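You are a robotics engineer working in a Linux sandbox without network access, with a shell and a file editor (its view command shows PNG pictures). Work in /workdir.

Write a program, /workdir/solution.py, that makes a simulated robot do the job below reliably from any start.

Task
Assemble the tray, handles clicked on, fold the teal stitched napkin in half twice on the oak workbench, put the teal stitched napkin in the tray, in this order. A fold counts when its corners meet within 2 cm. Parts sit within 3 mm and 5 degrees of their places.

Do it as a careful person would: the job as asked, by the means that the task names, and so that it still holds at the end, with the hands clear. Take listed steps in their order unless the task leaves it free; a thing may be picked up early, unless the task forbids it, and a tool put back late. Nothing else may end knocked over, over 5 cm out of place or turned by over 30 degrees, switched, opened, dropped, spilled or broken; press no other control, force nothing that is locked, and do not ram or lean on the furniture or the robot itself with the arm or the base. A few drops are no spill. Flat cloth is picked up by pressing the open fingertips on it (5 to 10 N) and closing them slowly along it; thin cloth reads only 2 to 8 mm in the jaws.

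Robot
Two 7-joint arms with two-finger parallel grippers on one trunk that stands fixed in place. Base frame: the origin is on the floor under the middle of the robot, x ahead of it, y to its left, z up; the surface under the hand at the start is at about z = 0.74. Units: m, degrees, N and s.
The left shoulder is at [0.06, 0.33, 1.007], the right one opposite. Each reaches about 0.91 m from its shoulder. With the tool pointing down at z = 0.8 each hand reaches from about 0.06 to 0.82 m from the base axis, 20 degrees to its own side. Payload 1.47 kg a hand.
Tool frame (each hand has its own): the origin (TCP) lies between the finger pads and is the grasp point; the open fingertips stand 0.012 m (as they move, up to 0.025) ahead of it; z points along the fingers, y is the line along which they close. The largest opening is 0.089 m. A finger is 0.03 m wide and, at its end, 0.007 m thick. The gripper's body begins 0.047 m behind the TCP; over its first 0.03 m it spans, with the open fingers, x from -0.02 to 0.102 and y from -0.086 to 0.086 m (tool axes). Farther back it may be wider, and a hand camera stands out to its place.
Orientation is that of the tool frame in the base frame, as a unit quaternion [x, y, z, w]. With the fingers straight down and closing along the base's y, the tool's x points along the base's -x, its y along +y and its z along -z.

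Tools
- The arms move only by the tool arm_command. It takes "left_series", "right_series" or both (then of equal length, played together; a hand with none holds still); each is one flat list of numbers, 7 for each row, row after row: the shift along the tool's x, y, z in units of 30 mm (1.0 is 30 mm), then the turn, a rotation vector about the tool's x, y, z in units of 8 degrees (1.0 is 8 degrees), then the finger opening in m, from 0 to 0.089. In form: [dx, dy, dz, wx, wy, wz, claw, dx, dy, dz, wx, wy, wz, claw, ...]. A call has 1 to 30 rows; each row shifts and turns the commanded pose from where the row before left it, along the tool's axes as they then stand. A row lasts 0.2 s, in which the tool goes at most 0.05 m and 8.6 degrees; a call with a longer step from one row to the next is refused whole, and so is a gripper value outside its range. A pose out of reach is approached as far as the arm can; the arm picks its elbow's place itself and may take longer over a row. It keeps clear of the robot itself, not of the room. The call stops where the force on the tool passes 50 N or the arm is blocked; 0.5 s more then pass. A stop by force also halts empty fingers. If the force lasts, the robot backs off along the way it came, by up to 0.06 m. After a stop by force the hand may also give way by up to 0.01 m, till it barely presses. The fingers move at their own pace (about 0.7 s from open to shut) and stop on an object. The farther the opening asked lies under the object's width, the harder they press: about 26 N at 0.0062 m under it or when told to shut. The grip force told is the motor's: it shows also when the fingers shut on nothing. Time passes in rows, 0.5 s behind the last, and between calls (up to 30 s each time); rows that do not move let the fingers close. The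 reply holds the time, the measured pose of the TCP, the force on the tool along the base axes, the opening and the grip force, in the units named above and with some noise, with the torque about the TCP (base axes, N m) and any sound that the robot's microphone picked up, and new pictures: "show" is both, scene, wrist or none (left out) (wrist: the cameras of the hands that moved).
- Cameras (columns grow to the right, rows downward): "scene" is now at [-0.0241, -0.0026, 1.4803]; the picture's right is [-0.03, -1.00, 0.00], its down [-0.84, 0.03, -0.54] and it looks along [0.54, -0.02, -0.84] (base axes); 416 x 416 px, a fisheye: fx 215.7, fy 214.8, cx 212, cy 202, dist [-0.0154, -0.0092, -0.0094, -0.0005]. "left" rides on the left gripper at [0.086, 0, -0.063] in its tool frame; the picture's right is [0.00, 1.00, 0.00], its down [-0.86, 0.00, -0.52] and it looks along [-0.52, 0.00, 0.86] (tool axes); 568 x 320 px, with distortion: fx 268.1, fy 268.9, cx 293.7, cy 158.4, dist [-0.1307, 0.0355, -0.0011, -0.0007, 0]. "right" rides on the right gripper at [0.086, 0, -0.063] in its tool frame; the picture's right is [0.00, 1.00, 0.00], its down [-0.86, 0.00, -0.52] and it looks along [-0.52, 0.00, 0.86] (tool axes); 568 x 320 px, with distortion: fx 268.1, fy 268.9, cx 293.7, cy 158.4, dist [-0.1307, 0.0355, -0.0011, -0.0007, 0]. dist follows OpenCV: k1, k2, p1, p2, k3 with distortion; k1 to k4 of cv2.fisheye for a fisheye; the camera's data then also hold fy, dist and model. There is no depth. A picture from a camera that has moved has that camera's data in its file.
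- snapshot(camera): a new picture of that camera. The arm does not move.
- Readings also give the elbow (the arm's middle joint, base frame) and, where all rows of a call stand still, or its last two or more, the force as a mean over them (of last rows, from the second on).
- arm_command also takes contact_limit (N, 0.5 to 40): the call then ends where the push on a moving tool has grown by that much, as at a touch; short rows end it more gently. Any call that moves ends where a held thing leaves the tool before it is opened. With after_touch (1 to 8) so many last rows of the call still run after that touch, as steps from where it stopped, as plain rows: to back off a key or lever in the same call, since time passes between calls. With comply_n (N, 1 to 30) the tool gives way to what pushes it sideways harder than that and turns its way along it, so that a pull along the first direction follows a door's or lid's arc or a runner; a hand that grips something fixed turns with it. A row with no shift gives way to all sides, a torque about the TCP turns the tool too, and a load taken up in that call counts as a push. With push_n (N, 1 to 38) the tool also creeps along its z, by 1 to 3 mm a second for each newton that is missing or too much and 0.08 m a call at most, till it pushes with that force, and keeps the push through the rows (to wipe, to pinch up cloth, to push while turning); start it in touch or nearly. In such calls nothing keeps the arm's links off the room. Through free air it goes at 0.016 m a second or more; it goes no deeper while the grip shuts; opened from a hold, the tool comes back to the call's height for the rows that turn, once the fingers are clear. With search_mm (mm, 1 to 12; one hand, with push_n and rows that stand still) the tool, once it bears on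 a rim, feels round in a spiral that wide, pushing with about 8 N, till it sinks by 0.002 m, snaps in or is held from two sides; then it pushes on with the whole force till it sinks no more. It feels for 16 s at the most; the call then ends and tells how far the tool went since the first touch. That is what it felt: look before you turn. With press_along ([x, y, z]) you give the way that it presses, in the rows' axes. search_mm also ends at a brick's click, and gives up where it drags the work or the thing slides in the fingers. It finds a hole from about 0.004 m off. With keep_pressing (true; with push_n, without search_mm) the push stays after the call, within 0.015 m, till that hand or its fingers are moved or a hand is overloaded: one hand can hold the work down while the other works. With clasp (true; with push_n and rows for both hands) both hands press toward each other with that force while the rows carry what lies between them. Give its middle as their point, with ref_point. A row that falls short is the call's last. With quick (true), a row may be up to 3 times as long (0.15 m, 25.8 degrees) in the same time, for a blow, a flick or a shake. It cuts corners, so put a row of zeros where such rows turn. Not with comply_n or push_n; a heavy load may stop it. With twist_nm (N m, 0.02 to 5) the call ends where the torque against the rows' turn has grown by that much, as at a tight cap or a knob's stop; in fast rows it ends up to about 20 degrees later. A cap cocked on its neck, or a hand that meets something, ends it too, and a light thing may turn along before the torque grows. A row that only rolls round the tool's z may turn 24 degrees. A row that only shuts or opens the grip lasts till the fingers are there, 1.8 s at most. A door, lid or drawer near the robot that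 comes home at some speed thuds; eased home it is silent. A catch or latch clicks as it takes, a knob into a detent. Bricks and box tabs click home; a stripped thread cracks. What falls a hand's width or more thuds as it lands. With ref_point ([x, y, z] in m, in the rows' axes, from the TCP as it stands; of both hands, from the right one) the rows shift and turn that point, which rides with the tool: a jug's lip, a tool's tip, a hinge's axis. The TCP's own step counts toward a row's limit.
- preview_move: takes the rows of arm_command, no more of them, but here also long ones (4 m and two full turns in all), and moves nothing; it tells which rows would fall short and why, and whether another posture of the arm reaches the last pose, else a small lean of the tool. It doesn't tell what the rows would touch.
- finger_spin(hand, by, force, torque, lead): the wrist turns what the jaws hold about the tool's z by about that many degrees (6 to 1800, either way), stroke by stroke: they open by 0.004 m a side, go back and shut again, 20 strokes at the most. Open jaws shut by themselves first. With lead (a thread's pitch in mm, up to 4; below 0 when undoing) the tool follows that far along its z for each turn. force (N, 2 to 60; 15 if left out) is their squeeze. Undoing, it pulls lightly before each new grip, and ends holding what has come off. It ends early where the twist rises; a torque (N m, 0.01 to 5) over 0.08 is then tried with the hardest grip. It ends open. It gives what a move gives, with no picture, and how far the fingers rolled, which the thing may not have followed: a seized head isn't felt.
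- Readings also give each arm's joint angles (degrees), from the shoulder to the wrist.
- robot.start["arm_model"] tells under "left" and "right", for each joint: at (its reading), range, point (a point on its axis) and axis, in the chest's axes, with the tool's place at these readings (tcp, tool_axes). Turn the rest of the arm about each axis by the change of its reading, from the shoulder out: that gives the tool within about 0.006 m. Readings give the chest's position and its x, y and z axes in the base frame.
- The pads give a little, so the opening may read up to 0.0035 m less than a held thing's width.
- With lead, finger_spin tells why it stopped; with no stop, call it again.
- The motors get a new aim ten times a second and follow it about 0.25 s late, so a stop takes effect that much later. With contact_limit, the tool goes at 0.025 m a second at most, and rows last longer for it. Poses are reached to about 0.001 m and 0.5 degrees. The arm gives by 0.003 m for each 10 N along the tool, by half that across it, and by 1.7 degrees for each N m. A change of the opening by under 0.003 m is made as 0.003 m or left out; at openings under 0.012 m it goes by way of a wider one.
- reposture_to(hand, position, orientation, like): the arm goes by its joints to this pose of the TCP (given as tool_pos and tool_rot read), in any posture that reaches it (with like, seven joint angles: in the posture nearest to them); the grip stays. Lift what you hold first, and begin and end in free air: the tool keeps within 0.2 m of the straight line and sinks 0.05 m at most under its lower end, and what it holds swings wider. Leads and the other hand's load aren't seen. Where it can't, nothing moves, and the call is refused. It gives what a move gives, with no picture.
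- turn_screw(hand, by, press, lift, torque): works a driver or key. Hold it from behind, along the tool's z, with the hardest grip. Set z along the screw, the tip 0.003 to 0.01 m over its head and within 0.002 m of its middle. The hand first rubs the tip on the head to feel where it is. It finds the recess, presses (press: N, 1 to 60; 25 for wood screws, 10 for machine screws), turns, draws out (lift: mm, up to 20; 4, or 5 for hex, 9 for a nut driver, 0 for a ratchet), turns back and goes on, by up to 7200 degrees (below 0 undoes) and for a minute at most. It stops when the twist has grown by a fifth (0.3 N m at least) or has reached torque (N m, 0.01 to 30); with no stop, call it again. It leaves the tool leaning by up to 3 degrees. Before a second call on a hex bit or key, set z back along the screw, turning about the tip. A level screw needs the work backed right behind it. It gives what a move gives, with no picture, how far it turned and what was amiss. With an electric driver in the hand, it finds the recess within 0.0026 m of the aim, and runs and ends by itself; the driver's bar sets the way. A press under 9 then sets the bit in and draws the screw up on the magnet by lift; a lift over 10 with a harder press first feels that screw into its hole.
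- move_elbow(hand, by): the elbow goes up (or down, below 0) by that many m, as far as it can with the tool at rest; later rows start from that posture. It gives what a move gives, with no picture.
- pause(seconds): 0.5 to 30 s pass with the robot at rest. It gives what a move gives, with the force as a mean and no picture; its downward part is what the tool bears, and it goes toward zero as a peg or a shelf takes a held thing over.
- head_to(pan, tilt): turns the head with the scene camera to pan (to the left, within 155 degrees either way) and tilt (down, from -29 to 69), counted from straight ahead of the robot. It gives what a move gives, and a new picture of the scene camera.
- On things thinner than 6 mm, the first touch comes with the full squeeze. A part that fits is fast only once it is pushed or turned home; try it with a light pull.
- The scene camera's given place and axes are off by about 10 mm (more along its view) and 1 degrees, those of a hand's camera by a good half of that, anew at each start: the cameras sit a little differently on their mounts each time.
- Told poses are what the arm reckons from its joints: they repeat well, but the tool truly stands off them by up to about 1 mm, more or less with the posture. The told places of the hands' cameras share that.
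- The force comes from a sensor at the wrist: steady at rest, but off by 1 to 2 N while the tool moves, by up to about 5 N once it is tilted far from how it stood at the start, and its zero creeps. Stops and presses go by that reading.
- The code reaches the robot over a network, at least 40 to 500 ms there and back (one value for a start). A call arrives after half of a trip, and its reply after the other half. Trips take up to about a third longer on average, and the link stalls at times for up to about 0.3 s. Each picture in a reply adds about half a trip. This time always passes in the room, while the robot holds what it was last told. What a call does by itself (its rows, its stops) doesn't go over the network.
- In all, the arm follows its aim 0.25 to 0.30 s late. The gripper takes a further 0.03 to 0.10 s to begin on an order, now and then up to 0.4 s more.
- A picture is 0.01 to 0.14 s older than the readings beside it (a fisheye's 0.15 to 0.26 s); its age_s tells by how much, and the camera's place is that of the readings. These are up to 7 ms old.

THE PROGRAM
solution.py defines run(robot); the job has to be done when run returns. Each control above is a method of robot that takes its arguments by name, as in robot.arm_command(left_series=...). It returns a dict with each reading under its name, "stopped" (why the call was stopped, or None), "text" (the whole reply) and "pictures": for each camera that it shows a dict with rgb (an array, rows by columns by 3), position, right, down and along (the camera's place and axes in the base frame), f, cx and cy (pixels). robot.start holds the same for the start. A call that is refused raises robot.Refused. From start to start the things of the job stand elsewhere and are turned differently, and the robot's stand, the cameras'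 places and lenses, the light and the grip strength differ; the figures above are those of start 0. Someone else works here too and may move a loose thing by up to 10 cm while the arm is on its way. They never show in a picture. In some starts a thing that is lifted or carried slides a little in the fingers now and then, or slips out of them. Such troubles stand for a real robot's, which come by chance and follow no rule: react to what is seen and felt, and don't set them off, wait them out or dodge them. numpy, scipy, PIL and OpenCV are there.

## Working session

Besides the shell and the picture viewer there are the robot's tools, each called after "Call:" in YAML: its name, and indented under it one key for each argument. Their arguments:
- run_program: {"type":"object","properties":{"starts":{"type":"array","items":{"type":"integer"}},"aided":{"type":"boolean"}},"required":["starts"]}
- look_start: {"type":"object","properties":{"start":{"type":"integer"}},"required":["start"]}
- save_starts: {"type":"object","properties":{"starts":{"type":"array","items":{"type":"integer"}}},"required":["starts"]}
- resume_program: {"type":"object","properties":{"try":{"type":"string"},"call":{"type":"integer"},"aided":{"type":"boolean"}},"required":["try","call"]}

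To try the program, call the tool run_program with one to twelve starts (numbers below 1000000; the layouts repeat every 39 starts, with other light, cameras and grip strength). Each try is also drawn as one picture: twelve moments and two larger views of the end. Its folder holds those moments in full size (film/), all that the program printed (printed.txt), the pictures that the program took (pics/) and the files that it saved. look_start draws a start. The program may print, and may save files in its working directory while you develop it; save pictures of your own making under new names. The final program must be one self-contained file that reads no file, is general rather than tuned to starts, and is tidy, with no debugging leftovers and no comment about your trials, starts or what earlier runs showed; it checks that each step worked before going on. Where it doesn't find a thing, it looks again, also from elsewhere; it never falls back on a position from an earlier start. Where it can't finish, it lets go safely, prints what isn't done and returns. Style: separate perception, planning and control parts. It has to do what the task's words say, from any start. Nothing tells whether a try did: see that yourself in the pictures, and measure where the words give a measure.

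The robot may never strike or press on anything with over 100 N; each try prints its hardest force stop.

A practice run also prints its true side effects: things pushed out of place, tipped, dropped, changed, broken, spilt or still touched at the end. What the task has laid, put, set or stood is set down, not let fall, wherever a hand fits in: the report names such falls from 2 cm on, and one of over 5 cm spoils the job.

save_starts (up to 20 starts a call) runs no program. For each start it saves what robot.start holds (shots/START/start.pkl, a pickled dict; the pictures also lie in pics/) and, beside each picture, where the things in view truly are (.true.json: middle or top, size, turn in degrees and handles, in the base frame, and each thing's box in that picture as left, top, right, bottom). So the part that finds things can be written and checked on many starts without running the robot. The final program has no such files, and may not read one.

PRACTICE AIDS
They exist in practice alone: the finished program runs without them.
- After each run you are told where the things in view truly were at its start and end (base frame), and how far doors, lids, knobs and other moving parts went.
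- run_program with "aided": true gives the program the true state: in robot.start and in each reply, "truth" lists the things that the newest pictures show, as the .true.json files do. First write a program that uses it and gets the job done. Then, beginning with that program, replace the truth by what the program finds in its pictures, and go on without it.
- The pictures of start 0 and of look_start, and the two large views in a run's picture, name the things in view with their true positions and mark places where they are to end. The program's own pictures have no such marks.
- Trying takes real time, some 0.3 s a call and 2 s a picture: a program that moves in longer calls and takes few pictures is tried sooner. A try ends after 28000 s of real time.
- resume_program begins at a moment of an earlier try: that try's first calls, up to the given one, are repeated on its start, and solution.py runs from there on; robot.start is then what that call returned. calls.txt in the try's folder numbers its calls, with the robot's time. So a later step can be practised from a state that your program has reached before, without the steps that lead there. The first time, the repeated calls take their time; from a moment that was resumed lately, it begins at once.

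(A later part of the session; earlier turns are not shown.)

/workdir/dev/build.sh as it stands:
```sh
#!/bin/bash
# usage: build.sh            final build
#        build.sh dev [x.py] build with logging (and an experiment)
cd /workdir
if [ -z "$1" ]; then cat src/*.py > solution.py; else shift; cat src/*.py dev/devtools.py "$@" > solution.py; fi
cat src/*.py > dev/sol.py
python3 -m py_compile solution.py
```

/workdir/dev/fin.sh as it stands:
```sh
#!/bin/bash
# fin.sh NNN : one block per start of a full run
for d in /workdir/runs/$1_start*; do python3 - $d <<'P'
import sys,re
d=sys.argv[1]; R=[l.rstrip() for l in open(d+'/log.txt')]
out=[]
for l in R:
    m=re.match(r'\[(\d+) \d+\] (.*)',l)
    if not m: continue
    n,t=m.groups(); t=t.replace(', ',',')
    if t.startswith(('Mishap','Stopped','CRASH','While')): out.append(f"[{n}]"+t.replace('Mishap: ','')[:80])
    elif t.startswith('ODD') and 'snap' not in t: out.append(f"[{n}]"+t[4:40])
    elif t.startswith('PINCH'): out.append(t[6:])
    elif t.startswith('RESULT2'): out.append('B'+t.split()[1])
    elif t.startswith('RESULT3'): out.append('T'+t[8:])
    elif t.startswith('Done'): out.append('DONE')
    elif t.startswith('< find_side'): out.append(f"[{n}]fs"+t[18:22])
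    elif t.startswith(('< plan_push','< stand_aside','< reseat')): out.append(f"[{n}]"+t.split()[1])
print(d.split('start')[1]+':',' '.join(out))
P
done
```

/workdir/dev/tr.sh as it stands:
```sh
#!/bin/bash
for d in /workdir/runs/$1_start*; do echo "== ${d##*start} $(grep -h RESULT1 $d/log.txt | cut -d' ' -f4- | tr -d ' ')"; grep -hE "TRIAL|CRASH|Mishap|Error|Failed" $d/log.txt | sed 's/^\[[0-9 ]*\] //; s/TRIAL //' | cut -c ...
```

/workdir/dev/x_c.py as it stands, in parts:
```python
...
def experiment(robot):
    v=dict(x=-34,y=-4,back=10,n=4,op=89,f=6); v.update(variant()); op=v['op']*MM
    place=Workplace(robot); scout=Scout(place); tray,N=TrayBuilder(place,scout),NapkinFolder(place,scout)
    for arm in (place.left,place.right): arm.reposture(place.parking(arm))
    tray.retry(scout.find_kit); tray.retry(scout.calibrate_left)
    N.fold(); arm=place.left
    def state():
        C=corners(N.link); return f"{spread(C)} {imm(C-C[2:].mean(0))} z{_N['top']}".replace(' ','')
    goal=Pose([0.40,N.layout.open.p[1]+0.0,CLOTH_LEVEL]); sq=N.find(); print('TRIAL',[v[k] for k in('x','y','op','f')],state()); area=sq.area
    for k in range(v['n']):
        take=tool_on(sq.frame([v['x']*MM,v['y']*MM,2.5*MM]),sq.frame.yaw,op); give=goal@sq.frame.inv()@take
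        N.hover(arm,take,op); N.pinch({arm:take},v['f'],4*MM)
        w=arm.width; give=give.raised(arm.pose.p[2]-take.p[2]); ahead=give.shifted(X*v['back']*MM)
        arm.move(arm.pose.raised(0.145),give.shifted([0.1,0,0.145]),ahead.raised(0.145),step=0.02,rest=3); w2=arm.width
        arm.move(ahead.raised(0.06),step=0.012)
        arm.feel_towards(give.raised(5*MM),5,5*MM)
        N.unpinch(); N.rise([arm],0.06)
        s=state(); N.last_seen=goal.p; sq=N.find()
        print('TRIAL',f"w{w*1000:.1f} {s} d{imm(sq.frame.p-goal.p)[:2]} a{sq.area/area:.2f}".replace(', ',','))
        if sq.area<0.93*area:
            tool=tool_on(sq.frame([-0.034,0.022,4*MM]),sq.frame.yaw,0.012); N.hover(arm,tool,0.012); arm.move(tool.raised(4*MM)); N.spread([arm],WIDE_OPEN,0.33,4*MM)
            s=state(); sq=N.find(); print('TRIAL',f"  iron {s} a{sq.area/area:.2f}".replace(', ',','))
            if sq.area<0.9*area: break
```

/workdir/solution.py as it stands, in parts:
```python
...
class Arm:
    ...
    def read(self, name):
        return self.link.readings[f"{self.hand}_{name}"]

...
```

```bash
cd /workdir; cat src/45_cloth_plan.py src/70_napkin.py src/90_run.py
```

```text
# ======================================================================================
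# Planning: the napkin
#
# The first fold is made by pinching the fold line and lifting it, so that the halves hang side
# by side, and trailing them down. For the second, one end is pinched and turned over on to the
# other; the hem that the pinch leaves is then stroked out.
# ======================================================================================
class Layout:
    """Where the napkin is folded: beside the board, near the bench's front edge."""

    def __init__(self, kit, front):
        y = self.lane(kit)
        self.open = Pose([front + 0.2, y, CLOTH_LEVEL])
        self.first_crease = Pose([front + 0.185, y, CLOTH_LEVEL])

    @staticmethod
    def lane(kit):
        return Box(kit.pose, *Kit.BOARD).high[1] + 0.138


def tool_on(point, facing, opening):
    """The upright tool with its fingertips at the point."""
    return Pose(point + Z * fingertip_depth(opening), tool_axes(facing))


def plan_drape(fold_line, crease, drop, lean=10.0, trail=0.03):
    """Frames that the fold line goes through: up and over, down to the crease's place, and away when let go.

    The cloth hangs `drop` below the fingers, and it is laid along the crease frame's x.
    """
    def at(x, height, leaning=0.0):
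        return crease @ Pose([x, 0.0, height], turn(Y, leaning))

    back, high = -drop - trail - 0.02, drop + 0.02
    start, swing = at(back, high), wrap(crease.yaw - fold_line.yaw)
    over = [Pose(at_level(fold_line.p + t * (start.p - fold_line.p), start.p[2]), turn(Z, fold_line.yaw + t * swing))
            for t in np.linspace(0.0, 1.0, 5)]
    down = [at(back + 0.005, drop + 0.004), at(back + 0.035, drop - 0.012), at(back + 0.035 + 0.6 * drop, 0.45 * drop, lean / 2),
            at(0.01 - trail, 0.025, lean), at(-0.008, 0.016, lean), at(0.0, 0.008, lean)]
    return over, down, [at(0.04, 0.008, lean), at(0.045, 0.06)]


def plan_turnover(start, end, stages, lean=20.0):
    """Frames on the arch over which a pinched end goes; the stages run from 0 to 1."""
    height = 0.45 * length(end.p - start.p)
    return [Pose(start.p + (end.p - start.p) * (1 - np.cos(t * np.pi)) / 2 + Z * (height * np.sin(t * np.pi) + 0.01 * t),
                 start.R @ turn(Y, -lean * t)) for t in stages]


def plan_carry(reach, square, kit):
    """The tool's poses for taking the folded napkin up, over the tray, and for setting it down on the tray's floor.

    The pinch gathers it into a ridge along its second crease, which is stiff enough to carry both ends.
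    """
    take = tool_on(square.frame([-8 * MM, -4 * MM, 2.5 * MM]), square.frame.yaw, WIDE_OPEN)
    floor = kit.pose.raised(Kit.FLOOR + 1.5 * MM)
    gives = [floor @ Pose(R=turn(Z, 90 * k)) @ square.frame.inv() @ take for k in range(4)]
    give = min(gives, key=lambda give: abs(reach.roll(give))
               + 60 * (not keeps_clear(give(gripper_outline(WIDE_OPEN)), kit.uprights(), 4 * MM)))
    return take, give.raised(0.145), give


# ======================================================================================
# The job: the napkin
# ======================================================================================
class NapkinFolder:
    """Draws the napkin near, folds it with both hands, again with the left one, and lays it in the tray."""

    ATTEMPTS = 20
    FINE = 0.025  # the finger opening for pinching one layer
    BIAS = {"left": -0.5 * MM, "right": -2 * MM}
    # For pinching the end of two layers, in turn: the opening, the way in from the end, and the length the hem takes up.
    END_PINCHES = [(0.052, 0.034, 4.5 * MM), (0.04, 0.03, 9 * MM), (0.06, 0.038, 9 * MM)]
    # Jaws that stop between these widths are propped apart by a crumple, and the lower layer is loose.
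    PROPPED, REOPEN = (5.3 * MM, 7.3 * MM), 0.018
    STROKE = 5
    STROKES = [(0.0, 0.027), (-0.04, 0.032), (0.04, 0.032)]

    def __init__(self, place, scout):
        self.place, self.scout, self.link = place, scout, place.link
        self.left, self.right = place.left, place.right
        self.layout = self.side = self.last_seen = None
        self.strokes, self.pinches, self.end_pinches = [], {}, itertools.cycle(self.END_PINCHES)

    @property
    def kit(self):
        return self.place.kit

    # ---- the steps --------------------------------------------------------------------
    def fold(self):
        self.retry(self.next_fold)

    def put_in_tray(self):
        self.retry(self.next_carry)

    def retry(self, step):
        """Repeat a step until it tells that all is done, letting go after each mishap."""
        reason = "the napkin would not lie as it should"
        for _ in range(self.ATTEMPTS):
            try:
                if step():
                    return
            except Mishap as mishap:
                print(f"Mishap: {mishap}.")
                reason = mishap
                self.let_go()
        raise Failed(reason)

    def next_fold(self):
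        """Look at the napkin and do what is due; tells whether it is folded twice."""
        self.place.park(self.right)
        if not self.layout:
            y = Layout.lane(self.kit)
            view = self.place.look_at(self.left, np.array([0.32, y, BENCH_LEVEL]), 0.32, 0)
            self.layout = Layout(self.kit, bench_front(view, y))
        outline = self.find()
        self.side = self.side or np.sqrt(outline.area)
        if outline.covers([self.side, self.side], 0.02):
            off = self.layout.open.inv() @ outline.frame
            if length(off.p) > 0.012 or abs(off.yaw) > 5:
                self.draw(outline, self.layout.open)
            else:
                self.fold_first(outline)
        elif outline.covers([self.side / 2, self.side], 0.025):
            self.fold_second(outline)
        elif self.is_quartered(outline):
            if not self.strokes:
                return True
            self.stroke(outline, *self.strokes.pop(0))
        else:
            raise Failed("the napkin lies crumpled")
        return False

    def next_carry(self):
        """Take the folded napkin to the tray, unless it lies there; tells whether it does."""
        self.place.park(self.left)
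        self.scout.locate_tray()
        view = self.place.look_at(self.right, self.kit.pose(Z * Kit.FLOOR), 0.26)
        outline = find_outline(view, self.kit, self.kit.level + Kit.FLOOR + 3 * MM)
        if outline and np.abs(self.kit.pose.inv()(outline.frame.p)[:2]).max() < 0.1:
            if not self.is_quartered(outline) or np.abs(self.kit.pose.inv()(outline.edge)[:, :2]).max() > Kit.WALL_AT + 5 * MM:
                raise Failed("the napkin does not lie flat in the tray")
            return True
        self.place.park(self.right)
        square = self.find()
        if not self.is_quartered(square):
            raise Failed("the napkin has come unfolded")
        self.carry(square)
        return False

    # ---- looking ----------------------------------------------------------------------
    def find(self):
        """The napkin's whole outline, seen from straight above."""
        y = Layout.lane(self.kit)
        places = [[self.kit.pose.p[0], y + 0.05], [0.45, y], [0.42, 0.0], [0.72, y + 0.1], [0.45, y + 0.2], [0.4, -0.15]]
        for target in ([] if self.last_seen is None else [self.last_seen]) + places:
            distance = 0.3 if target is self.last_seen else 0.4
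            for _ in range(3):
                outline = find_outline(self.place.look_at(self.left, at_level(target, CLOTH_LEVEL), distance, 0), self.kit)
                if outline is None:
                    break
                is_centred = length(outline.frame.p[:2] - target[:2]) < 0.04
                target = outline.frame.p
                if outline.is_whole and is_centred:
                    self.last_seen = target
                    return outline
                distance = 0.3 if outline.is_whole else 0.4
        raise Mishap("the napkin is not in sight")

    def is_quartered(self, outline):
        return outline.covers([self.side / 2, self.side / 2], 0.035)

    @staticmethod
    def is_left_behind(view, end):
        """Whether cloth still lies where the near half of a lifted end lay."""
        return cloth_share(view, end(np.mgrid[-0.045:-0.015:7j, 0.0:0.05:11j, 0:0:1j].reshape(3, -1).T)) > 0.15

    def outline_in(self, view):
        outline = find_outline(view, self.kit)
        if outline is None:
            raise Mishap("the napkin is not where it was")
        return outline

    # ---- working the cloth --------------------------------------------------------------
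    def draw(self, outline, goal):
        """Press the open fingers on the napkin's near edge and slide it to the goal."""
        arm, hold = self.left, tool_on(X * (0.022 - outline.size[0] / 2), 0, WIDE_OPEN)
        self.hover(arm, outline.frame @ hold, WIDE_OPEN)
        arm.move((outline.frame @ hold).raised(3 * MM))
        arm.press_down(4)
        end = goal @ hold
        arm.move(Pose(at_level(end.p, arm.pose.p[2]), end.R), step=0.012, push_n=4)
        self.rise([arm], 0.05)
        self.last_seen = goal.p

    def fold_first(self, outline):
        frame, reach = outline.frame, outline.size[1] / 2 - 0.018
        tools = {}
        for arm, y in ((self.left, reach), (self.right, -reach)):
            guess = outline.centred(frame @ Pose(Y * y))
            self.hover(arm, tool_on(guess.p, frame.yaw + 90, self.FINE), self.FINE)
            middle = self.outline_in(arm.look()).centred(guess)
            if length(middle.p - guess.p) > 5 * MM:
                raise Mishap("the napkin is not where it was")
            tools[arm] = tool_on(middle(X * self.BIAS[arm.hand]), frame.yaw + 90, self.FINE)
        self.pinch(tools, 8)
        if min(arm.width for arm in tools) < 0.8 * MM:
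            raise Mishap("a hand got no hold of the napkin")
        self.drape(tools, frame, self.layout.first_crease, self.FINE)

    def fold_second(self, outline):
        arm, line, (opening, flap, slack) = self.left, outline.centre_line(), next(self.end_pinches)
        half = outline.extent(line)
        self.hover(arm, tool_on(line(X * (half - flap)), line.yaw - 90, opening), opening)
        end = self.outline_in(arm.look()).extent(line)
        if abs(end - half) > 6 * MM:
            raise Mishap("the napkin is not where it was")
        start = line @ Pose(X * (end - flap))
        self.pinch({arm: tool_on(start.p, line.yaw - 90, opening)}, 10)
        for _ in range(3):
            if self.PROPPED[0] < arm.width < self.PROPPED[1]:
                self.work_fingers([arm], [*np.arange(0.012, self.REOPEN, 4 * MM), *np.arange(self.REOPEN, 0.011, -3 * MM), 0.0, 0.0, 0.0], push_n=10)
        hold = start.inv() @ arm.pose

        def goal(rest):
            """Where the pinch belongs when so much of the strip lies ahead of it."""
            return start @ Pose([2 * (half - rest) + slack, 2 * MM, 0.0])

        def follow(frames):
            arm.move(*[frame @ hold for frame in frames], step=0.012, rest=2)

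        rising = plan_turnover(start, goal(2 * half - flap - opening / 2), [0.1, 0.2, 0.35, 0.5, 0.65])
        follow(rising)
        view = arm.look()
        if self.is_left_behind(view, line @ Pose(X * end)):
            follow([*rising[::-1], start.raised(3 * MM)])
            self.unpinch(drift=-0.5)
            raise Mishap("a layer of the napkin stayed behind")
        over = goal(end - flap + self.outline_in(view).extent(line.reversed()))
        follow(plan_turnover(start, over, [0.8, 0.9, 1.0]))
        self.unclasp(0.03)
        arm.move((over @ hold).shifted(0.06 * Z - 0.01 * line.R[:, 0]), step=0.008)
        self.last_seen, self.strokes = line(-X * half / 2), list(self.STROKES)

    def stroke(self, outline, aside, inset):
        """Pin the quartered napkin near its crease with one fingertip, and sweep the other out over its loose ends."""
        arm, opening = self.left, 0.012
        tool = tool_on(outline.frame([aside, outline.size[1] / 2 - inset, 4 * MM]), outline.frame.yaw, opening)
        self.hover(arm, tool, opening)
        arm.move(tool.raised(4 * MM))
        self.spread([arm], WIDE_OPEN, 0.5, 6 * MM)

    def carry(self, square):
        plans = {arm: plan_carry(arm.reach, square, self.kit) for arm in (self.left, self.right)}
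        arm = max(plans, key=lambda arm: min(arm.reach.spare(pose) for pose in plans[arm]))
        take, over, give = plans[arm]
        self.place.park(self.place.other(arm))
        self.hover(arm, take, WIDE_OPEN)
        if not square.is_shown_by(arm.look()):
            raise Mishap("the napkin is not where it was")
        self.pinch({arm: take}, 6, 4 * MM)
        if arm.width < 2 * MM:
            raise Mishap("the hand got no hold of the napkin")
        give, believed = give.raised(arm.pose.p[2] - take.p[2]), self.kit.pose
        arm.move(Pose(at_level(arm.pose.p, over.p[2]), arm.pose.R), over, step=0.02, rest=3)
        self.scout.track_tray([arm.look()])
        give = self.kit.pose @ believed.inv() @ give
        arm.move(give.raised(0.06), step=0.012)
        if arm.feel_towards(give.raised(5 * MM), 5, 5 * MM) and arm.pose.p[2] > give.p[2] + 0.015:
            arm.move(over, step=0.012)
            raise Mishap("the hand met something on the way into the tray")
        self.unpinch()
        self.rise([arm], 0.06)

    def hover(self, arm, tool, opening):
        arm.opening = opening
        for _ in range(2):
            self.place.travel(arm, tool.raised(0.04), rest=2)
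            if not arm.is_wound_up:
                break

    def rise(self, arms, height):
        self.link.move({arm: [arm.pose.raised(height)] for arm in arms})

    def work_fingers(self, arms, openings, **options):
        self.link.play({arm: [[0.0] * 6 + [float(opening)] for opening in openings] for arm in arms}, **options)
        for arm in arms:
            arm.opening = float(openings[-1])

    def pinch(self, tools, push, pace=3 * MM):
        opening = next(iter(tools)).opening
        self.link.move({arm: [tool.raised(0.02), tool.raised(4 * MM)] for arm, tool in tools.items()})
        self.work_fingers(tools, [opening] * 5, push_n=push)
        self.work_fingers(tools, [*np.arange(opening - pace, 0.011, -pace), 0.0, 0.0, 0.0], push_n=push)
        self.pinches = {arm: (arm.pose, opening) for arm in tools}

    def spread(self, arms, wide, drift, pace):
        """Press the fingertips down, open them, and lift them; the tool drifts along its y by a share of the opening."""
        openings = np.linspace(0.012, wide, int((wide - 0.012) / pace) + 2)
        self.work_fingers(arms, [next(iter(arms)).opening] * 5, push_n=self.STROKE)
        shift = drift * (openings[1] - openings[0]) / 0.03
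        rows = [[0.0, shift, 0.0, 0.0, 0.0, 0.0, opening] for opening in openings[1:]] + [[0.0] * 6 + [wide]]
        self.link.play({arm: rows for arm in arms}, push_n=self.STROKE)
        for arm in arms:
            arm.opening = wide
        self.rise(arms, 0.03)

    def unpinch(self, drift=0.0):
        """Undo the pinches on what lies under them: the opening fingertips smooth the cloth out again."""
        pinches, self.pinches = self.pinches, {}
        self.spread(pinches, min(max(opening for _, opening in pinches.values()) + 0.015, WIDE_OPEN), drift, 4 * MM)

    def unclasp(self, opening):
        """Let the pinched cloth go just above where it is to lie."""
        pinches, self.pinches = self.pinches, {}
        self.work_fingers(pinches, [opening] * 4)

    def drape(self, arms, fold_line, crease, opening):
        """Lift the pinched fold line, trail the cloth down with its crease at the given place, and let go."""
        holds = {arm: fold_line.inv() @ arm.pose for arm in arms}
        holds = {arm: hold.shifted(Y * np.sign(hold.p[1]) * 1.5 * MM) for arm, hold in holds.items()}

        def follow(frames, **options):
            self.link.move({arm: [frame @ hold for frame in frames] for arm, hold in holds.items()}, **options)

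        over, down, away = plan_drape(fold_line, crease, self.side / 2 + 4 * MM - 0.4 * opening)
        self.last_seen = crease(-X * self.side / 4)
        follow(over, step=0.02, rest=3)
        follow(down, step=0.015, rest=1)
        self.unclasp(0.025)
        follow(away, step=0.01)

    def let_go(self):
        """Bring what the fingers hold back to where they took it, smooth it out there, and lift the hands."""
        if self.pinches:
            self.link.move({arm: [Pose(at_level(pose.p, max(arm.pose.p[2], pose.p[2])), pose.R), pose.raised(2 * MM)]
                            for arm, (pose, _) in self.pinches.items()}, step=0.012)
            self.unpinch()
        low = [arm for arm in (self.left, self.right) if arm.pose.p[2] < BENCH_LEVEL + 0.05]
        if low:
            self.rise(low, 0.04)


# ======================================================================================
# The job as a whole
# ======================================================================================
def run(robot):
    place = Workplace(robot)
    scout = Scout(place)
    tray, napkin = TrayBuilder(place, scout), NapkinFolder(place, scout)
    steps = [("looking over the bench", tray.survey), ("fitting the tray's sides", tray.fit_sides),
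             ("clicking the handles on", tray.fit_handles), ("folding the napkin twice", napkin.fold),
             ("putting the napkin in the tray", napkin.put_in_tray), ("checking the tray", tray.inspect)]
    try:
        while steps:
            steps[0][1]()
            steps.pop(0)
        print("Done: the tray is assembled and the folded napkin lies in it.")
    except (Failed, Mishap) as reason:
        print(f"Stopped: {reason}. Not done: {', '.join(name for name, _ in steps)}.")
    for wind_down in (napkin.let_go, tray.let_go, lambda: place.park(place.right)):
        try:
            wind_down()
        except Mishap as mishap:
            print(f"While letting go: {mishap}.")
```

```bash
cd /workdir; dev/tr.sh 068; dev/fin.sh 065 | cut -c1-220
```

```text
== 1001 [[1,-1],[1,-2]]w[2.1,2.8]
{'x': -34, 'y': -4, 'back': 12, 'n': 4, 'lean': 0} 13[[-1,1,5],[3,-8,0],[4,-3,-1],[-4,3,1]]z13
w6.6/6.3 12[[-3,3,7],[0,-7,5],[4,-4,-1],[-4,4,2]]z19 d[-1,-4] [132,131]
w7.3/6.3 12[[-4,2,5],[0,-7,3],[5,-3,0],[-5,3,1]]z22 d[0,-2] [134,129]
w4.6/4.6 16[[-6,-3,3],[-1,-11,4],[5,-4,0],[-5,4,0]]z29 d[0,-2] [135,128]
w6.6/6.3 13[[-6,5,1],[-1,1,8],[3,-5,0],[-4,5,-1]]z39 d[-2,-2] [133,127]
== 1004 [[3,1],[-3,1]]w[2.0,1.5]
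{'x': -34, 'y': -4, 'back': 12, 'n': 4, 'lean': 0} 10[[-1,6,4],[1,-5,2],[2,-3,-1],[-2,3,1]]z16
w7.7/7.7 12[[-3,5,5],[-1,-4,5],[3,-4,-1],[-4,4,2]]z19 d[-1,0] [130,128]
w8.0/8.0 12[[-2,-1,3],[-2,-7,3],[2,-4,0],[-3,4,-1]]z31 d[1,4] [132,126]
w4.4/4.4 10[[-3,-1,3],[-3,-6,1],[3,-4,0],[-3,4,0]]z37 d[-4,0] [133,123]
not quartered
== 1007 [[4,1],[1,0]]w[2.3,3.2]
{'x': -24, 'y': -4, 'back': 8, 'n': 4, 'lean': 0} 11[[1,1,3],[-2,-8,0],[4,-3,-1],[-4,3,0]]z13
w8.0/8.0 13[[-1,4,8],[-2,-5,5],[4,-3,-2],[-4,3,2]]z16 d[-1,-4] [131,130]
w3.9/3.9 12[[-2,4,6],[-2,-4,5],[3,-4,-1],[-4,4,1]]z16 d[2,-6] [132,129]
w4.4/4.4 19[[-1,6,3],[-4,-1,4],[5,-8,2],[-5,8,-2]]z24 d[0,-4] [133,128]
w7.1/7.1 21[[-2,9,2],[0,4,8],[6,-8,3],[-6,9,-2]]z30 d[0,-2] [134,124]
== 1008 [[5,1],[-2,1]]w[1.5,3.2]
{'x': -44, 'y': -4, 'back': 15, 'n': 4, 'lean': 0} 13[[-6,6,4],[-4,-6,1],[3,-2,-1],[-3,2,0]]z13
w7.2/6.8 14[[-2,8,4],[-4,-7,4],[2,-4,-1],[-2,4,1]]z21 d[-5,7] [132,129]
w7.6/7.2 14[[-6,8,2],[-3,-6,3],[3,-3,0],[-3,4,0]]z19 d[0,1] [130,128]
w8.0/8.0 12[[-4,2,2],[-3,-9,1],[4,-3,0],[-4,3,0]]z23 d[-2,0] [132,127]
w7.2/6.8 16[[-4,1,2],[-4,-7,2],[5,-6,0],[-5,6,0]]z23 d[-2,-2] [132,129]
== 1009 [[3,-1],[0,-1]]w[1.9,2.4]
Mishap: a layer of the napkin stayed behind.
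{'x': -44, 'y': -4, 'back': 15, 'n': 4, 'lean': 0} 13[[-6,1,4],[2,-9,1],[2,-2,-1],[-2,2,1]]z15
w7.6/7.2 12[[-6,0,5],[1,-8,3],[3,-3,-1],[-3,3,1]]z18 d[-1,-3] [129,130]
w8.4/7.9 12[[-7,1,4],[-1,-8,4],[3,-4,0],[-3,4,0]]z22 d[-2,2] [131,131]
w6.0/5.3 13[[-8,3,2],[-1,-6,4],[3,-4,0],[-3,4,0]]z24 d[0,1] [131,129]
w4.8/4.8 14[[-11,1,0],[-5,-8,1],[2,-4,0],[-2,4,0]]z36 d[0,2] [132,127]
== 1013 [[2,1],[-1,0]]w[1.6,3.6]
{'x': -24, 'y': -4, 'back': 8, 'n': 4, 'lean': 0} 9[[-2,3,4],[-2,-5,1],[3,-3,-1],[-2,3,0]]z13
w7.2/6.8 8[[-2,3,5],[-1,-5,3],[1,-2,-1],[-1,2,1]]z17 d[0,-3] [133,129]
w6.8/6.4 9[[-1,2,6],[-1,-7,4],[1,-2,-1],[-1,2,1]]z18 d[0,-2] [133,128]
w8.4/8.4 10[[-2,2,7],[1,-7,4],[1,-3,-1],[-1,3,1]]z17 d[1,-1] [133,128]
w8.0/8.0 10[[-1,2,7],[1,-7,4],[1,-3,-1],[-1,3,2]]z18 d[0,-1] [134,128]
== 1021 [[3,0],[-1,0]]w[1.6,3.2]
{'x': -44, 'y': -4, 'back': 15, 'n': 4, 'lean': 0} 15[[-8,-1,4],[-3,-13,-1],[2,-2,-1],[-2,2,0]]z13
w4.3/4.3 15[[-10,1,6],[-3,2,-2],[3,-4,0],[-3,4,0]]z17 d[-3,-6] [134,133]
w4.3/4.3 23[[-18,-8,3],[-8,-8,-1],[4,-4,-1],[-4,4,1]]z28 d[-6,-7] [134,132]
w6.0/6.0 16[[-13,-3,1],[-6,-10,1],[3,-4,0],[-3,4,1]]z32 d[-7,-6] [134,131]
not quartered
== 1030 [[5,1],[-1,0]]w[1.9,1.9]
{'x': -34, 'y': -4, 'back': 12, 'n': 4, 'lean': 0} 18[[0,1,4],[4,-14,-1],[3,-2,-1],[-3,2,1]]z16
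w6.7/6.4 20[[-3,1,6],[3,-15,1],[4,-3,-1],[-5,3,1]]z22 d[-2,-9] [135,133]
w6.7/6.1 33[[-5,-16,-1],[-1,-32,0],[7,0,-1],[-8,1,2]]z32 d[-5,-5] [135,129]
w4.8/4.8 22[[-9,-16,0],[2,-10,2],[7,-1,0],[-7,1,0]]z39 d[-6,-6] [134,126]
not quartered
== 1033 [[2,0],[0,0]]w[2.8,2.1]
Mishap: a layer of the napkin stayed behind.
{'x': -24, 'y': -4, 'back': 8, 'n': 4, 'lean': 0} 17[[-7,-8,3],[-8,-14,0],[2,-2,0],[-2,2,0]]z13
w6.9/6.4 38[[-10,-25,6],[-5,-32,5],[2,5,1],[-2,-5,0]]z32 d[0,-2] [132,128]
w6.4/6.4 35[[-11,-23,5],[-8,-29,4],[3,4,0],[-3,-4,0]]z38 d[-3,-2] [132,128]
not quartered
1001: w5.3 2.4/0.00 B11 T15 [[4,-6,4],[2,-11,2],[2,-3,0],[-2,3,1]] z32 at [2,4] w [5.9] DONE
1002: w6.4 w2.9 2.3/0.00 B9 T9 [[-5,1,4],[-2,-7,1],[1,-2,-1],[-2,2,0]] z32 at [2,-3] w [4.8] DONE
1004: [84]reseat [151]the fingers missed a handle. w2.4 2.4/0.05 B16 T16 [[-1,4,6],[3,-5,0],[3,-7,-1],[-3,8,1]] z32 at [3,-4] w [8.3] DONE
1005: w4.0 2.3/0.00 B9 T11 [[-4,2,6],[-2,-6,3],[2,-4,-1],[-3,3,0]] z32 at [2,-2] w [5.2] DONE
1006: [193]plan_push w5.1 2.5/0.00 B9 T12 [[-4,6,6],[-2,-2,3],[2,-3,-1],[-1,3,2]] z35 at [2,1] w [7.2] DONE
1007: w2.8 2.3/0.00 B11 T17 [[0,-8,2],[-1,-15,-1],[2,-2,-1],[-2,2,0]] z45 at [-2,6] w [6.4] DONE
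1008: w4.4 2.5/0.01 B11 T21 [[-2,1,5],[0,-12,6],[3,7,-3],[-3,-8,4]] z36 at [3,-14] w [7.2] DONE
1010: [159]a handle slipped out of the fingers. [215]a handle slipped out of the fingers. [254]a handle slipped out of the fingers. w6.8 w5.6 w6.4 w6.4 6.0/0.70 [339]a layer of the napkin stayed behind. w2.4 2.4/0.00 B8 
1011: [142]a handle slipped out of the fingers. [257]a handle did not go home. w3.1 2.9/0.14 B11 T12 [[2,5,7],[1,-5,3],[2,-4,-1],[-3,4,2]] z31 at [4,-2] w [4.7] DONE
1013: w5.2 2.4/0.00 B16 T13 [[-5,5,5],[-6,-3,3],[1,5,-4],[-2,-5,4]] z31 at [-1,-1] w [7.6] DONE
1014: [168]a handle slipped out of the fingers. w4.8 2.4/0.00 B9 T9 [[-4,2,4],[-2,-7,1],[2,-2,-1],[-2,2,0]] z33 at [3,-1] w [4.4] DONE
1030: [137]a handle slipped out of the fingers. [149]a handle slipped out of the fingers. [185]a handle slipped out of the fingers. w6.4 w3.2 2.6/0.20 [357]a layer of the napkin stayed behind. w2.9 2.6/0.00 B13 T26 [[-10
```

```bash
cd /workdir; dev/tr.sh 066; dev/tr.sh 067; cat dev/queue.txt; cat dev/x_f.py
```

```text
== 1001 [[2,0],[-1,0]]w[1.8,1.8]
CRASH Traceback (most recent call last):
    raise Mishap(stopped)
<run_path>.Mishap: stopped in row 2 (left hand): the held thing left the tool; the commanded pose is now the measured one
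== 1004 [[6,1],[-1,1]]w[2.0,3.6]
a w7.1/6.8 h5 F3 12->10[[-1,1,5],[1,-7,3],[2,-3,-1],[-2,3,2]]z17 d[0,-5] ds[-1,-2]
d w4.1/4.1 h5 F5 10->11[[0,0,7],[2,-8,3],[2,-3,-1],[-2,2,2]]z18 d[1,-7] ds[0,2]
CRASH Traceback (most recent call last):
    raise Mishap(stopped)
<run_path>.Mishap: stopped in row 2 (left hand): the held thing left the tool; the commanded pose is now the measured one
== 1007 [[1,1],[-1,0]]w[2.1,3.2]
b w7.6/7.1 h6 F5 10->12[[-5,1,4],[-6,-8,2],[3,-3,0],[-3,3,0]]z21 d[0,4] ds[1,-5]
a w6.4/6.0 h6 F5 12->13[[-5,-4,3],[-5,-11,0],[4,-2,-1],[-4,2,0]]z30 d[0,4] ds[0,-6]
d w5.3/4.8 h4 F3 13->13[[-6,-3,4],[-6,-10,3],[4,-2,0],[-4,2,0]]z17 d[-1,2] ds[2,8]
c w4.4/3.9 h4 F10 13->13[[-5,-4,4],[-5,-11,2],[3,-3,0],[-3,2,0]]z19 d[3,-3] ds[1,0]
b w6.9/6.4 h4 F4 13->20[[-3,-12,1],[-5,-18,0],[3,1,0],[-3,-1,0]]z30 d[3,8] ds[3,-9]
a w5.5/5.3 h4 F4 20->19[[-6,-9,4],[4,-16,0],[2,3,0],[-2,-3,0]]z41 d[4,1] ds[2,-7]
== 1008 [[1,1],[-1,0]]w[2.9,1.5]
d w7.6/6.8 h6 F4 18->24[[-5,-3,3],[-4,-11,0],[1,12,-1],[-1,-12,0]]z29 d[-2,-20] ds[2,-9]
CRASH Traceback (most recent call last):
    raise Mishap(stopped)
<run_path>.Mishap: stopped in row 2 (left hand): the held thing left the tool; the commanded pose is now the measured one
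== 1013 [[2,0],[-1,0]]w[1.6,3.2]
b w5.2/4.8 h4 F5 19->19[[-15,6,3],[-11,-2,0],[1,-3,-1],[-1,2,1]]z17 d[2,-3] ds[-3,-1]
c w6.0/4.0 h7 F9 19->13[[-13,1,1],[-9,-6,1],[0,-1,0],[0,1,0]]z16 d[1,-1] ds[-2,1]
d w4.0/4.0 h7 F4 13->15[[-13,6,2],[-9,-4,3],[1,-2,0],[-1,2,1]]z17 d[0,-2] ds[1,2]
a w7.2/6.8 h6 F3 15->14[[-13,3,1],[-9,-4,1],[0,-2,1],[0,3,0]]z21 d[3,6] ds[0,-6]
b w4.8/4.8 h3 F6 14->14[[-13,3,0],[-10,-5,-1],[1,-3,0],[-1,3,-1]]z19 d[0,1] ds[0,3]
c w6.4/6.0 h3 F8 14->13[[-11,4,1],[-10,-3,0],[1,-3,0],[-1,3,-1]]z19 d[1,-1] ds[2,0]
== 1021 [[3,0],[-1,-1]]w[3.2,3.2]
d w7.6/6.7 h5 F4 16->19[[-6,7,3],[-1,-11,-1],[3,-3,-1],[-3,3,0]]z16 d[1,-8] ds[-2,-5]
a w4.3/4.3 h7 F6 19->28[[-5,-8,1],[2,-25,-3],[3,-3,-2],[-3,3,2]]z26 d[3,6] ds[3,-5]
b w4.0/4.0 h4 F6 28->42[[-13,-22,-1],[-4,-39,3],[4,-3,1],[-4,3,-2]]z26 d[0,-3] ds[-3,2]
CRASH Traceback (most recent call last):
    raise Mishap(stopped)
<run_path>.Mishap: stopped in row 2 (left hand): the held thing left the tool; the commanded pose is now the measured one
== 1030 [[2,0],[-1,0]]w[3.5,1.9]
c w4.5/4.5 h4 F10 12->13[[-3,-7,6],[-2,-12,3],[3,-1,0],[-3,1,0]]z21 d[3,-5] ds[2,-6]
b w4.8/4.8 h3 F5 13->13[[-5,-5,3],[-3,-11,1],[2,-2,0],[-2,2,0]]z27 d[1,3] ds[2,1]
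a w4.8/4.5 h4 F5 13->19[[-5,-9,1],[-6,-16,0],[2,-4,0],[-2,4,0]]z36 d[2,3] ds[1,-4]
d w6.4/6.1 h5 F5 19->25[[-2,-14,0],[-2,-23,1],[2,-2,-1],[-2,2,0]]z33 d[-1,-1] ds[-2,2]
CRASH Traceback (most recent call last):
    raise Mishap(stopped)
<run_path>.Mishap: stopped in row 2 (left hand): the held thing left the tool; the commanded pose is now the measured one
== 1033 [[3,1],[-1,0]]w[2.1,2.1]
Mishap: a layer of the napkin stayed behind.
a w6.4/6.0 h6 F3 7->9[[-7,3,4],[-7,-3,2],[-1,-2,-1],[1,2,1]]z16 d[0,-4] ds[-2,-2]
b w6.9/6.4 h5 F5 9->9[[-7,-3,0],[-6,-5,-1],[-1,-2,-1],[1,2,0]]z34 d[3,9] ds[2,-11]
c w4.4/4.4 h4 F9 9->39[[5,-36,1],[-6,-8,1],[-1,3,1],[1,-3,0]]z36 d[0,2] ds[1,-17]
d w6.0/4.8 h6 F5 39->38[[6,-37,1],[-5,-10,1],[0,1,1],[0,-1,0]]z35 d[1,2] ds[-3,3]
a w6.0/4.8 h8 F2 38->25[[-3,-23,-1],[-5,-7,0],[-2,2,0],[2,-2,0]]z38 d[3,-13] ds[0,-15]
b w6.9/6.4 h3 F3 25->9[[-4,-7,-2],[-4,2,-3],[-2,0,0],[2,0,-1]]z35 d[2,-2] ds[-2,4]
== 1007 [[6,1],[-1,1]]w[2.1,3.2]
0 w6.4/4.8 h9 F6 12->13[[4,-1,4],[12,1,0],[2,3,-1],[-2,-3,0]]z23 d[4,-3] [128,134]
1 w6.4/6.4 h5 F5 13->12[[2,-2,4],[9,-1,3],[3,3,0],[-3,-3,0]]z26 d[3,2] [128,133]
2 w6.4/6.4 h5 F5 12->11[[1,-3,3],[8,-2,3],[3,4,0],[-3,-4,0]]z30 d[3,2] [125,134]
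== 1008 [[4,1],[0,0]]w[3.2,1.5]
0 w7.6/4.7 h6 F6 9->17[[3,2,7],[10,1,6],[-4,2,-3],[4,-2,4]]z18 d[7,1] [127,133]
1 w6.5/6.1 h4 F3 17->16[[3,-1,6],[10,-1,5],[-3,3,-3],[3,-3,3]]z17 d[6,-1] [128,134]
2 w7.6/7.2 h3 F5 16->27[[13,1,5],[18,-1,0],[-10,3,0],[10,-2,0]]z29 d[-2,4] [124,133]
== 1021 [[4,1],[-2,1]]w[1.9,1.9]
0 w4.0/4.0 h4 F3 10->11[[-4,2,4],[5,5,4],[4,3,-2],[-4,-3,2]]z19 d[3,0] [124,133]
1 w4.0/4.0 h4 F6 11->12[[-4,2,5],[4,6,5],[4,3,-2],[-4,-3,2]]z19 d[4,1] [125,133]
2 w4.0/4.0 h3 F6 12->11[[-5,1,4],[3,5,4],[4,3,-2],[-4,-3,1]]z20 d[3,1] [124,133]
== 1030 [[2,1],[-1,0]]w[1.9,2.9]
0 w6.7/4.5 h10 F4 13->16[[4,-1,6],[13,1,0],[2,3,-1],[-2,-3,1]]z17 d[1,1] [128,132]
1 w4.5/3.8 h4 F5 16->16[[4,0,6],[13,2,1],[2,2,-1],[-2,-2,0]]z22 d[-1,0] [124,132]
2 w4.5/3.8 h5 F5 16->15[[3,-1,7],[12,2,1],[2,3,-1],[-2,-3,0]]z18 d[-1,0] [128,132]
def imm(v): return np.round(np.asarray(v)*1000).astype(int).tolist()
def spread(C): return round(1000*max(np.linalg.norm(a-b) for a in C for b in C))
_N={'I':None,'ims':[],'p':''}
def corners(link):
    if 'truth' not in link.readings: _N['top']=0; _N['t']={'centre':np.zeros(3)}; return np.zeros((4,3))
    link.call('snapshot',camera='scene')
    ts=truth('teal')
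    if not ts: link.call('head_to',pan=10,tilt=55); ts=truth('teal')
    if not ts: _N['top']=0; return np.zeros((4,3))
    t=_N['t']=ts[0]; C=np.array(t['own_corners']); _N['top']=round((t['top_z']-0.74)*1000)
    if _N['I'] is None:
        o=np.argsort(-C[:,0]); fl,fr=sorted(o[:2],key=lambda i:-C[i,1]); nl,nr=sorted(o[2:],key=lambda i:-C[i,1]); _N['I']=[fl,nl,fr,nr]
    return C[_N['I']]
def _watch():
    F=NapkinFolder; pinch,drape,carry,f2,st=F.pinch,F.drape,F.carry,F.fold_second,F.stroke
    def state(s):
        C=corners(s.link); return f"{spread(C)} {imm(C-C[2:].mean(0))} z{_N['top']}"
    def pinch2(s,tools,*a,**k):
        if _N['I'] is None: corners(s.link)
        pinch(s,tools,*a,**k); _N['p']=f"w {[mm(a.width) for a in tools]}"
    def drape2(s,arms,*a):
        drape(s,arms,*a); C=corners(s.link); print('RESULT1',[imm(C[i]-C[j])[:2] for i,j in((0,1),(2,3))],_N['p'])
    def st2(s,o,*a):
        st(s,o,*a)
        if not s.strokes: print('RESULT2',state(s))
    def carry2(s,a):
        carry(s,a); print('RESULT3',state(s),'at',imm(s.kit.pose.inv()(_N['t']['centre'])[:2]),_N['p'])
    F.pinch,F.drape,F.carry,F.stroke=pinch2,drape2,carry2,st2
    fo=find_outline; lb=F.is_left_behind
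    def lb2(s,view,end):
        sh=cloth_share(view, end(np.mgrid[-0.045:-0.015:7j, 0.0:0.05:11j, 0:0:1j].reshape(3, -1).T))
        print('PINCH',f"{s.left.width*1000:.1f}/{sh:.2f}")
        return lb(view,end)
    F.is_left_behind=lb2; wf=F.work_fingers
    def wf2(s,arms,ops,**k):
        wf(s,arms,ops,**k)
        if k.get('push_n')==10 and ops[-1]==0: print('PINCH',f"w{s.left.width*1000:.1f}")
    F.work_fingers=wf2
    def fo2(view,kit,*a):
        o=fo(view,kit,*a)
        if o and o.is_whole and view.opening>0.08:
            print('O',imm(o.frame.p[:2]),round(o.frame.yaw,1),imm(o.size),round(o.area/o.size.prod(),2))
            if o.size.min()<0.2:
                im=cv2.resize(view.from_above(view.rgb[...,1],o.frame.p+Y*0.05*(o.size.max()>0.2),0.09,MM)[0][::-1,::-1],(120,120),interpolation=cv2.INTER_AREA); _N['ims'].append(cv2.cvtColor(np.clip(im*230/np.percentile(im,95),0,255).astype(np.uint8),cv2.COLOR_GRAY2BGR))
                cv2.imwrite('seq1.png',np.hstack(_N['ims'][-10:]))
        return o
    globals()['find_outline']=fo2
    sb=Outline.is_shown_by
    def sb2(o,view):
        outward = unit((o.edge - o.frame.p) * [1, 1, 0]) * 0.012
        inner, outer = (points[view.sees(points)] for points in (o.edge - outward, o.edge + outward))
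        print('SHOWN',len(inner),len(outer),round(cloth_share(view,inner),2),round(cloth_share(view,outer),2)); return sb(o,view)
    Outline.is_shown_by=sb2
    trace(None,'plan_carry',lambda r,reach,sq,kit:f"give {fp(r[2])} roll {reach.roll(r[2]):.0f} spare {[round(reach.spare(p)*1000) for p in r]} clear {1000*min(b.distance(r[2](gripper_outline(WIDE_OPEN))).min() for b in kit.uprights()):.1f}")
_watch(); TrayBuilder.ATTEMPTS=7
```

```bash
cd /workdir; grep -n "def variant" -A12 dev/*.py | head -30; sed -i 's/s+5\*MM/s+2*MM/' dev/x_c.py
python3 - <<'E'
s=open('dev/x_c.py').read()
i=s.index("        if sq.area<0.93*area:")
s=s[:i]+"        if sq.area<0.75*area: break\n"
open('dev/x_c.py','w').write(s)
E
for i in 1 2 3 4; do echo "x=-34,y=-6,op=89,f=6,back=10,n=3"; echo "x=-34,y=-9,op=89,f=6,back=10,n=3"; echo "x=-34,y=-13,op=89,f=6,back=10,n=3"; done > dev/queue.txt; dev/build.sh dev dev/x_f.py dev/x_c.py; tail -5 solution.py
```

```text
dev/devtools.py:11:def variant():
dev/devtools.py-12-    import fcntl
dev/devtools.py-13-    with open('/workdir/dev/queue.txt','r+') as f:
dev/devtools.py-14-        fcntl.flock(f,fcntl.LOCK_EX); ls=f.read().split('\n'); f.seek(0); f.truncate(); f.write('\n'.join(ls[1:]))
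dev/devtools.py-15-    print('VARIANT',ls[0]); return eval('dict('+ls[0]+')')
dev/devtools.py-16-_known=('stopped','text','clock','pictures','truth','chest position','chest axes','head pan, tilt','arm_model')
dev/devtools.py-17-class Recorder:
dev/devtools.py-18-    def __init__(s,robot):
dev/devtools.py-19-        s.r=robot; s.Refused=robot.Refused; s.start=dict(robot.start)
dev/devtools.py-20-        if 'arm_model' not in s.start: s.start['arm_model']=pickle.load(open('/workdir/shots/0/start.pkl','rb'))['arm_model']
dev/devtools.py-21-        _S['truth']=s.start.get('truth',[]); s.meta=open('meta.jsonl','w')
dev/devtools.py-22-    def __getattr__(s,name):
dev/devtools.py-23-        def f(**k):
--
dev/xl.py:21:def variant(name='q'):
dev/xl.py-22-    import fcntl
dev/xl.py-23-    with open('/workdir/dev/queue.txt','r+') as f:
dev/xl.py-24-        fcntl.flock(f,fcntl.LOCK_EX); ls=f.read().split('\n'); f.seek(0); f.truncate(); f.write('\n'.join(ls[1:]))
dev/xl.py-25-    print('VARIANT',ls[0]); return eval('dict('+ls[0]+')')
dev/xl.py-26-def play2(L,R,rl,rr,**k):
dev/xl.py-27-    for i in range(0,len(rl),30):
dev/xl.py-28-        rep=L.call('arm_command',left_series=[float(v) for r in rl[i:i+30] for v in r],right_series=[float(v) for r in rr[i:i+30] for v in r],**k)
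dev/xl.py-29-        if rep['stopped']: return rep['stopped']
dev/xl.py-30-def go2(L,R,gl,gr,step=0.04,rest=0,**k):
dev/xl.py-31-    PL,PR=[L.pose],[R.pose]
dev/xl.py-32-    for a,b in zip(gl,gr):
dev/xl.py-33-        pa,pb=L.between(PL[-1],a,step),R.between(PR[-1],b,step); n=max(len(pa),len(pb))
        arm.feel_towards(give.raised(5*MM),5,5*MM)
        N.unpinch(); N.rise([arm],0.06)
        s=state(); N.last_seen=goal.p; sq=N.find()
        print('TRIAL',f"w{w*1000:.1f} {s} d{imm(sq.frame.p-goal.p)[:2]} a{sq.area/area:.2f}".replace(', ',','))
        if sq.area<0.75*area: break
```

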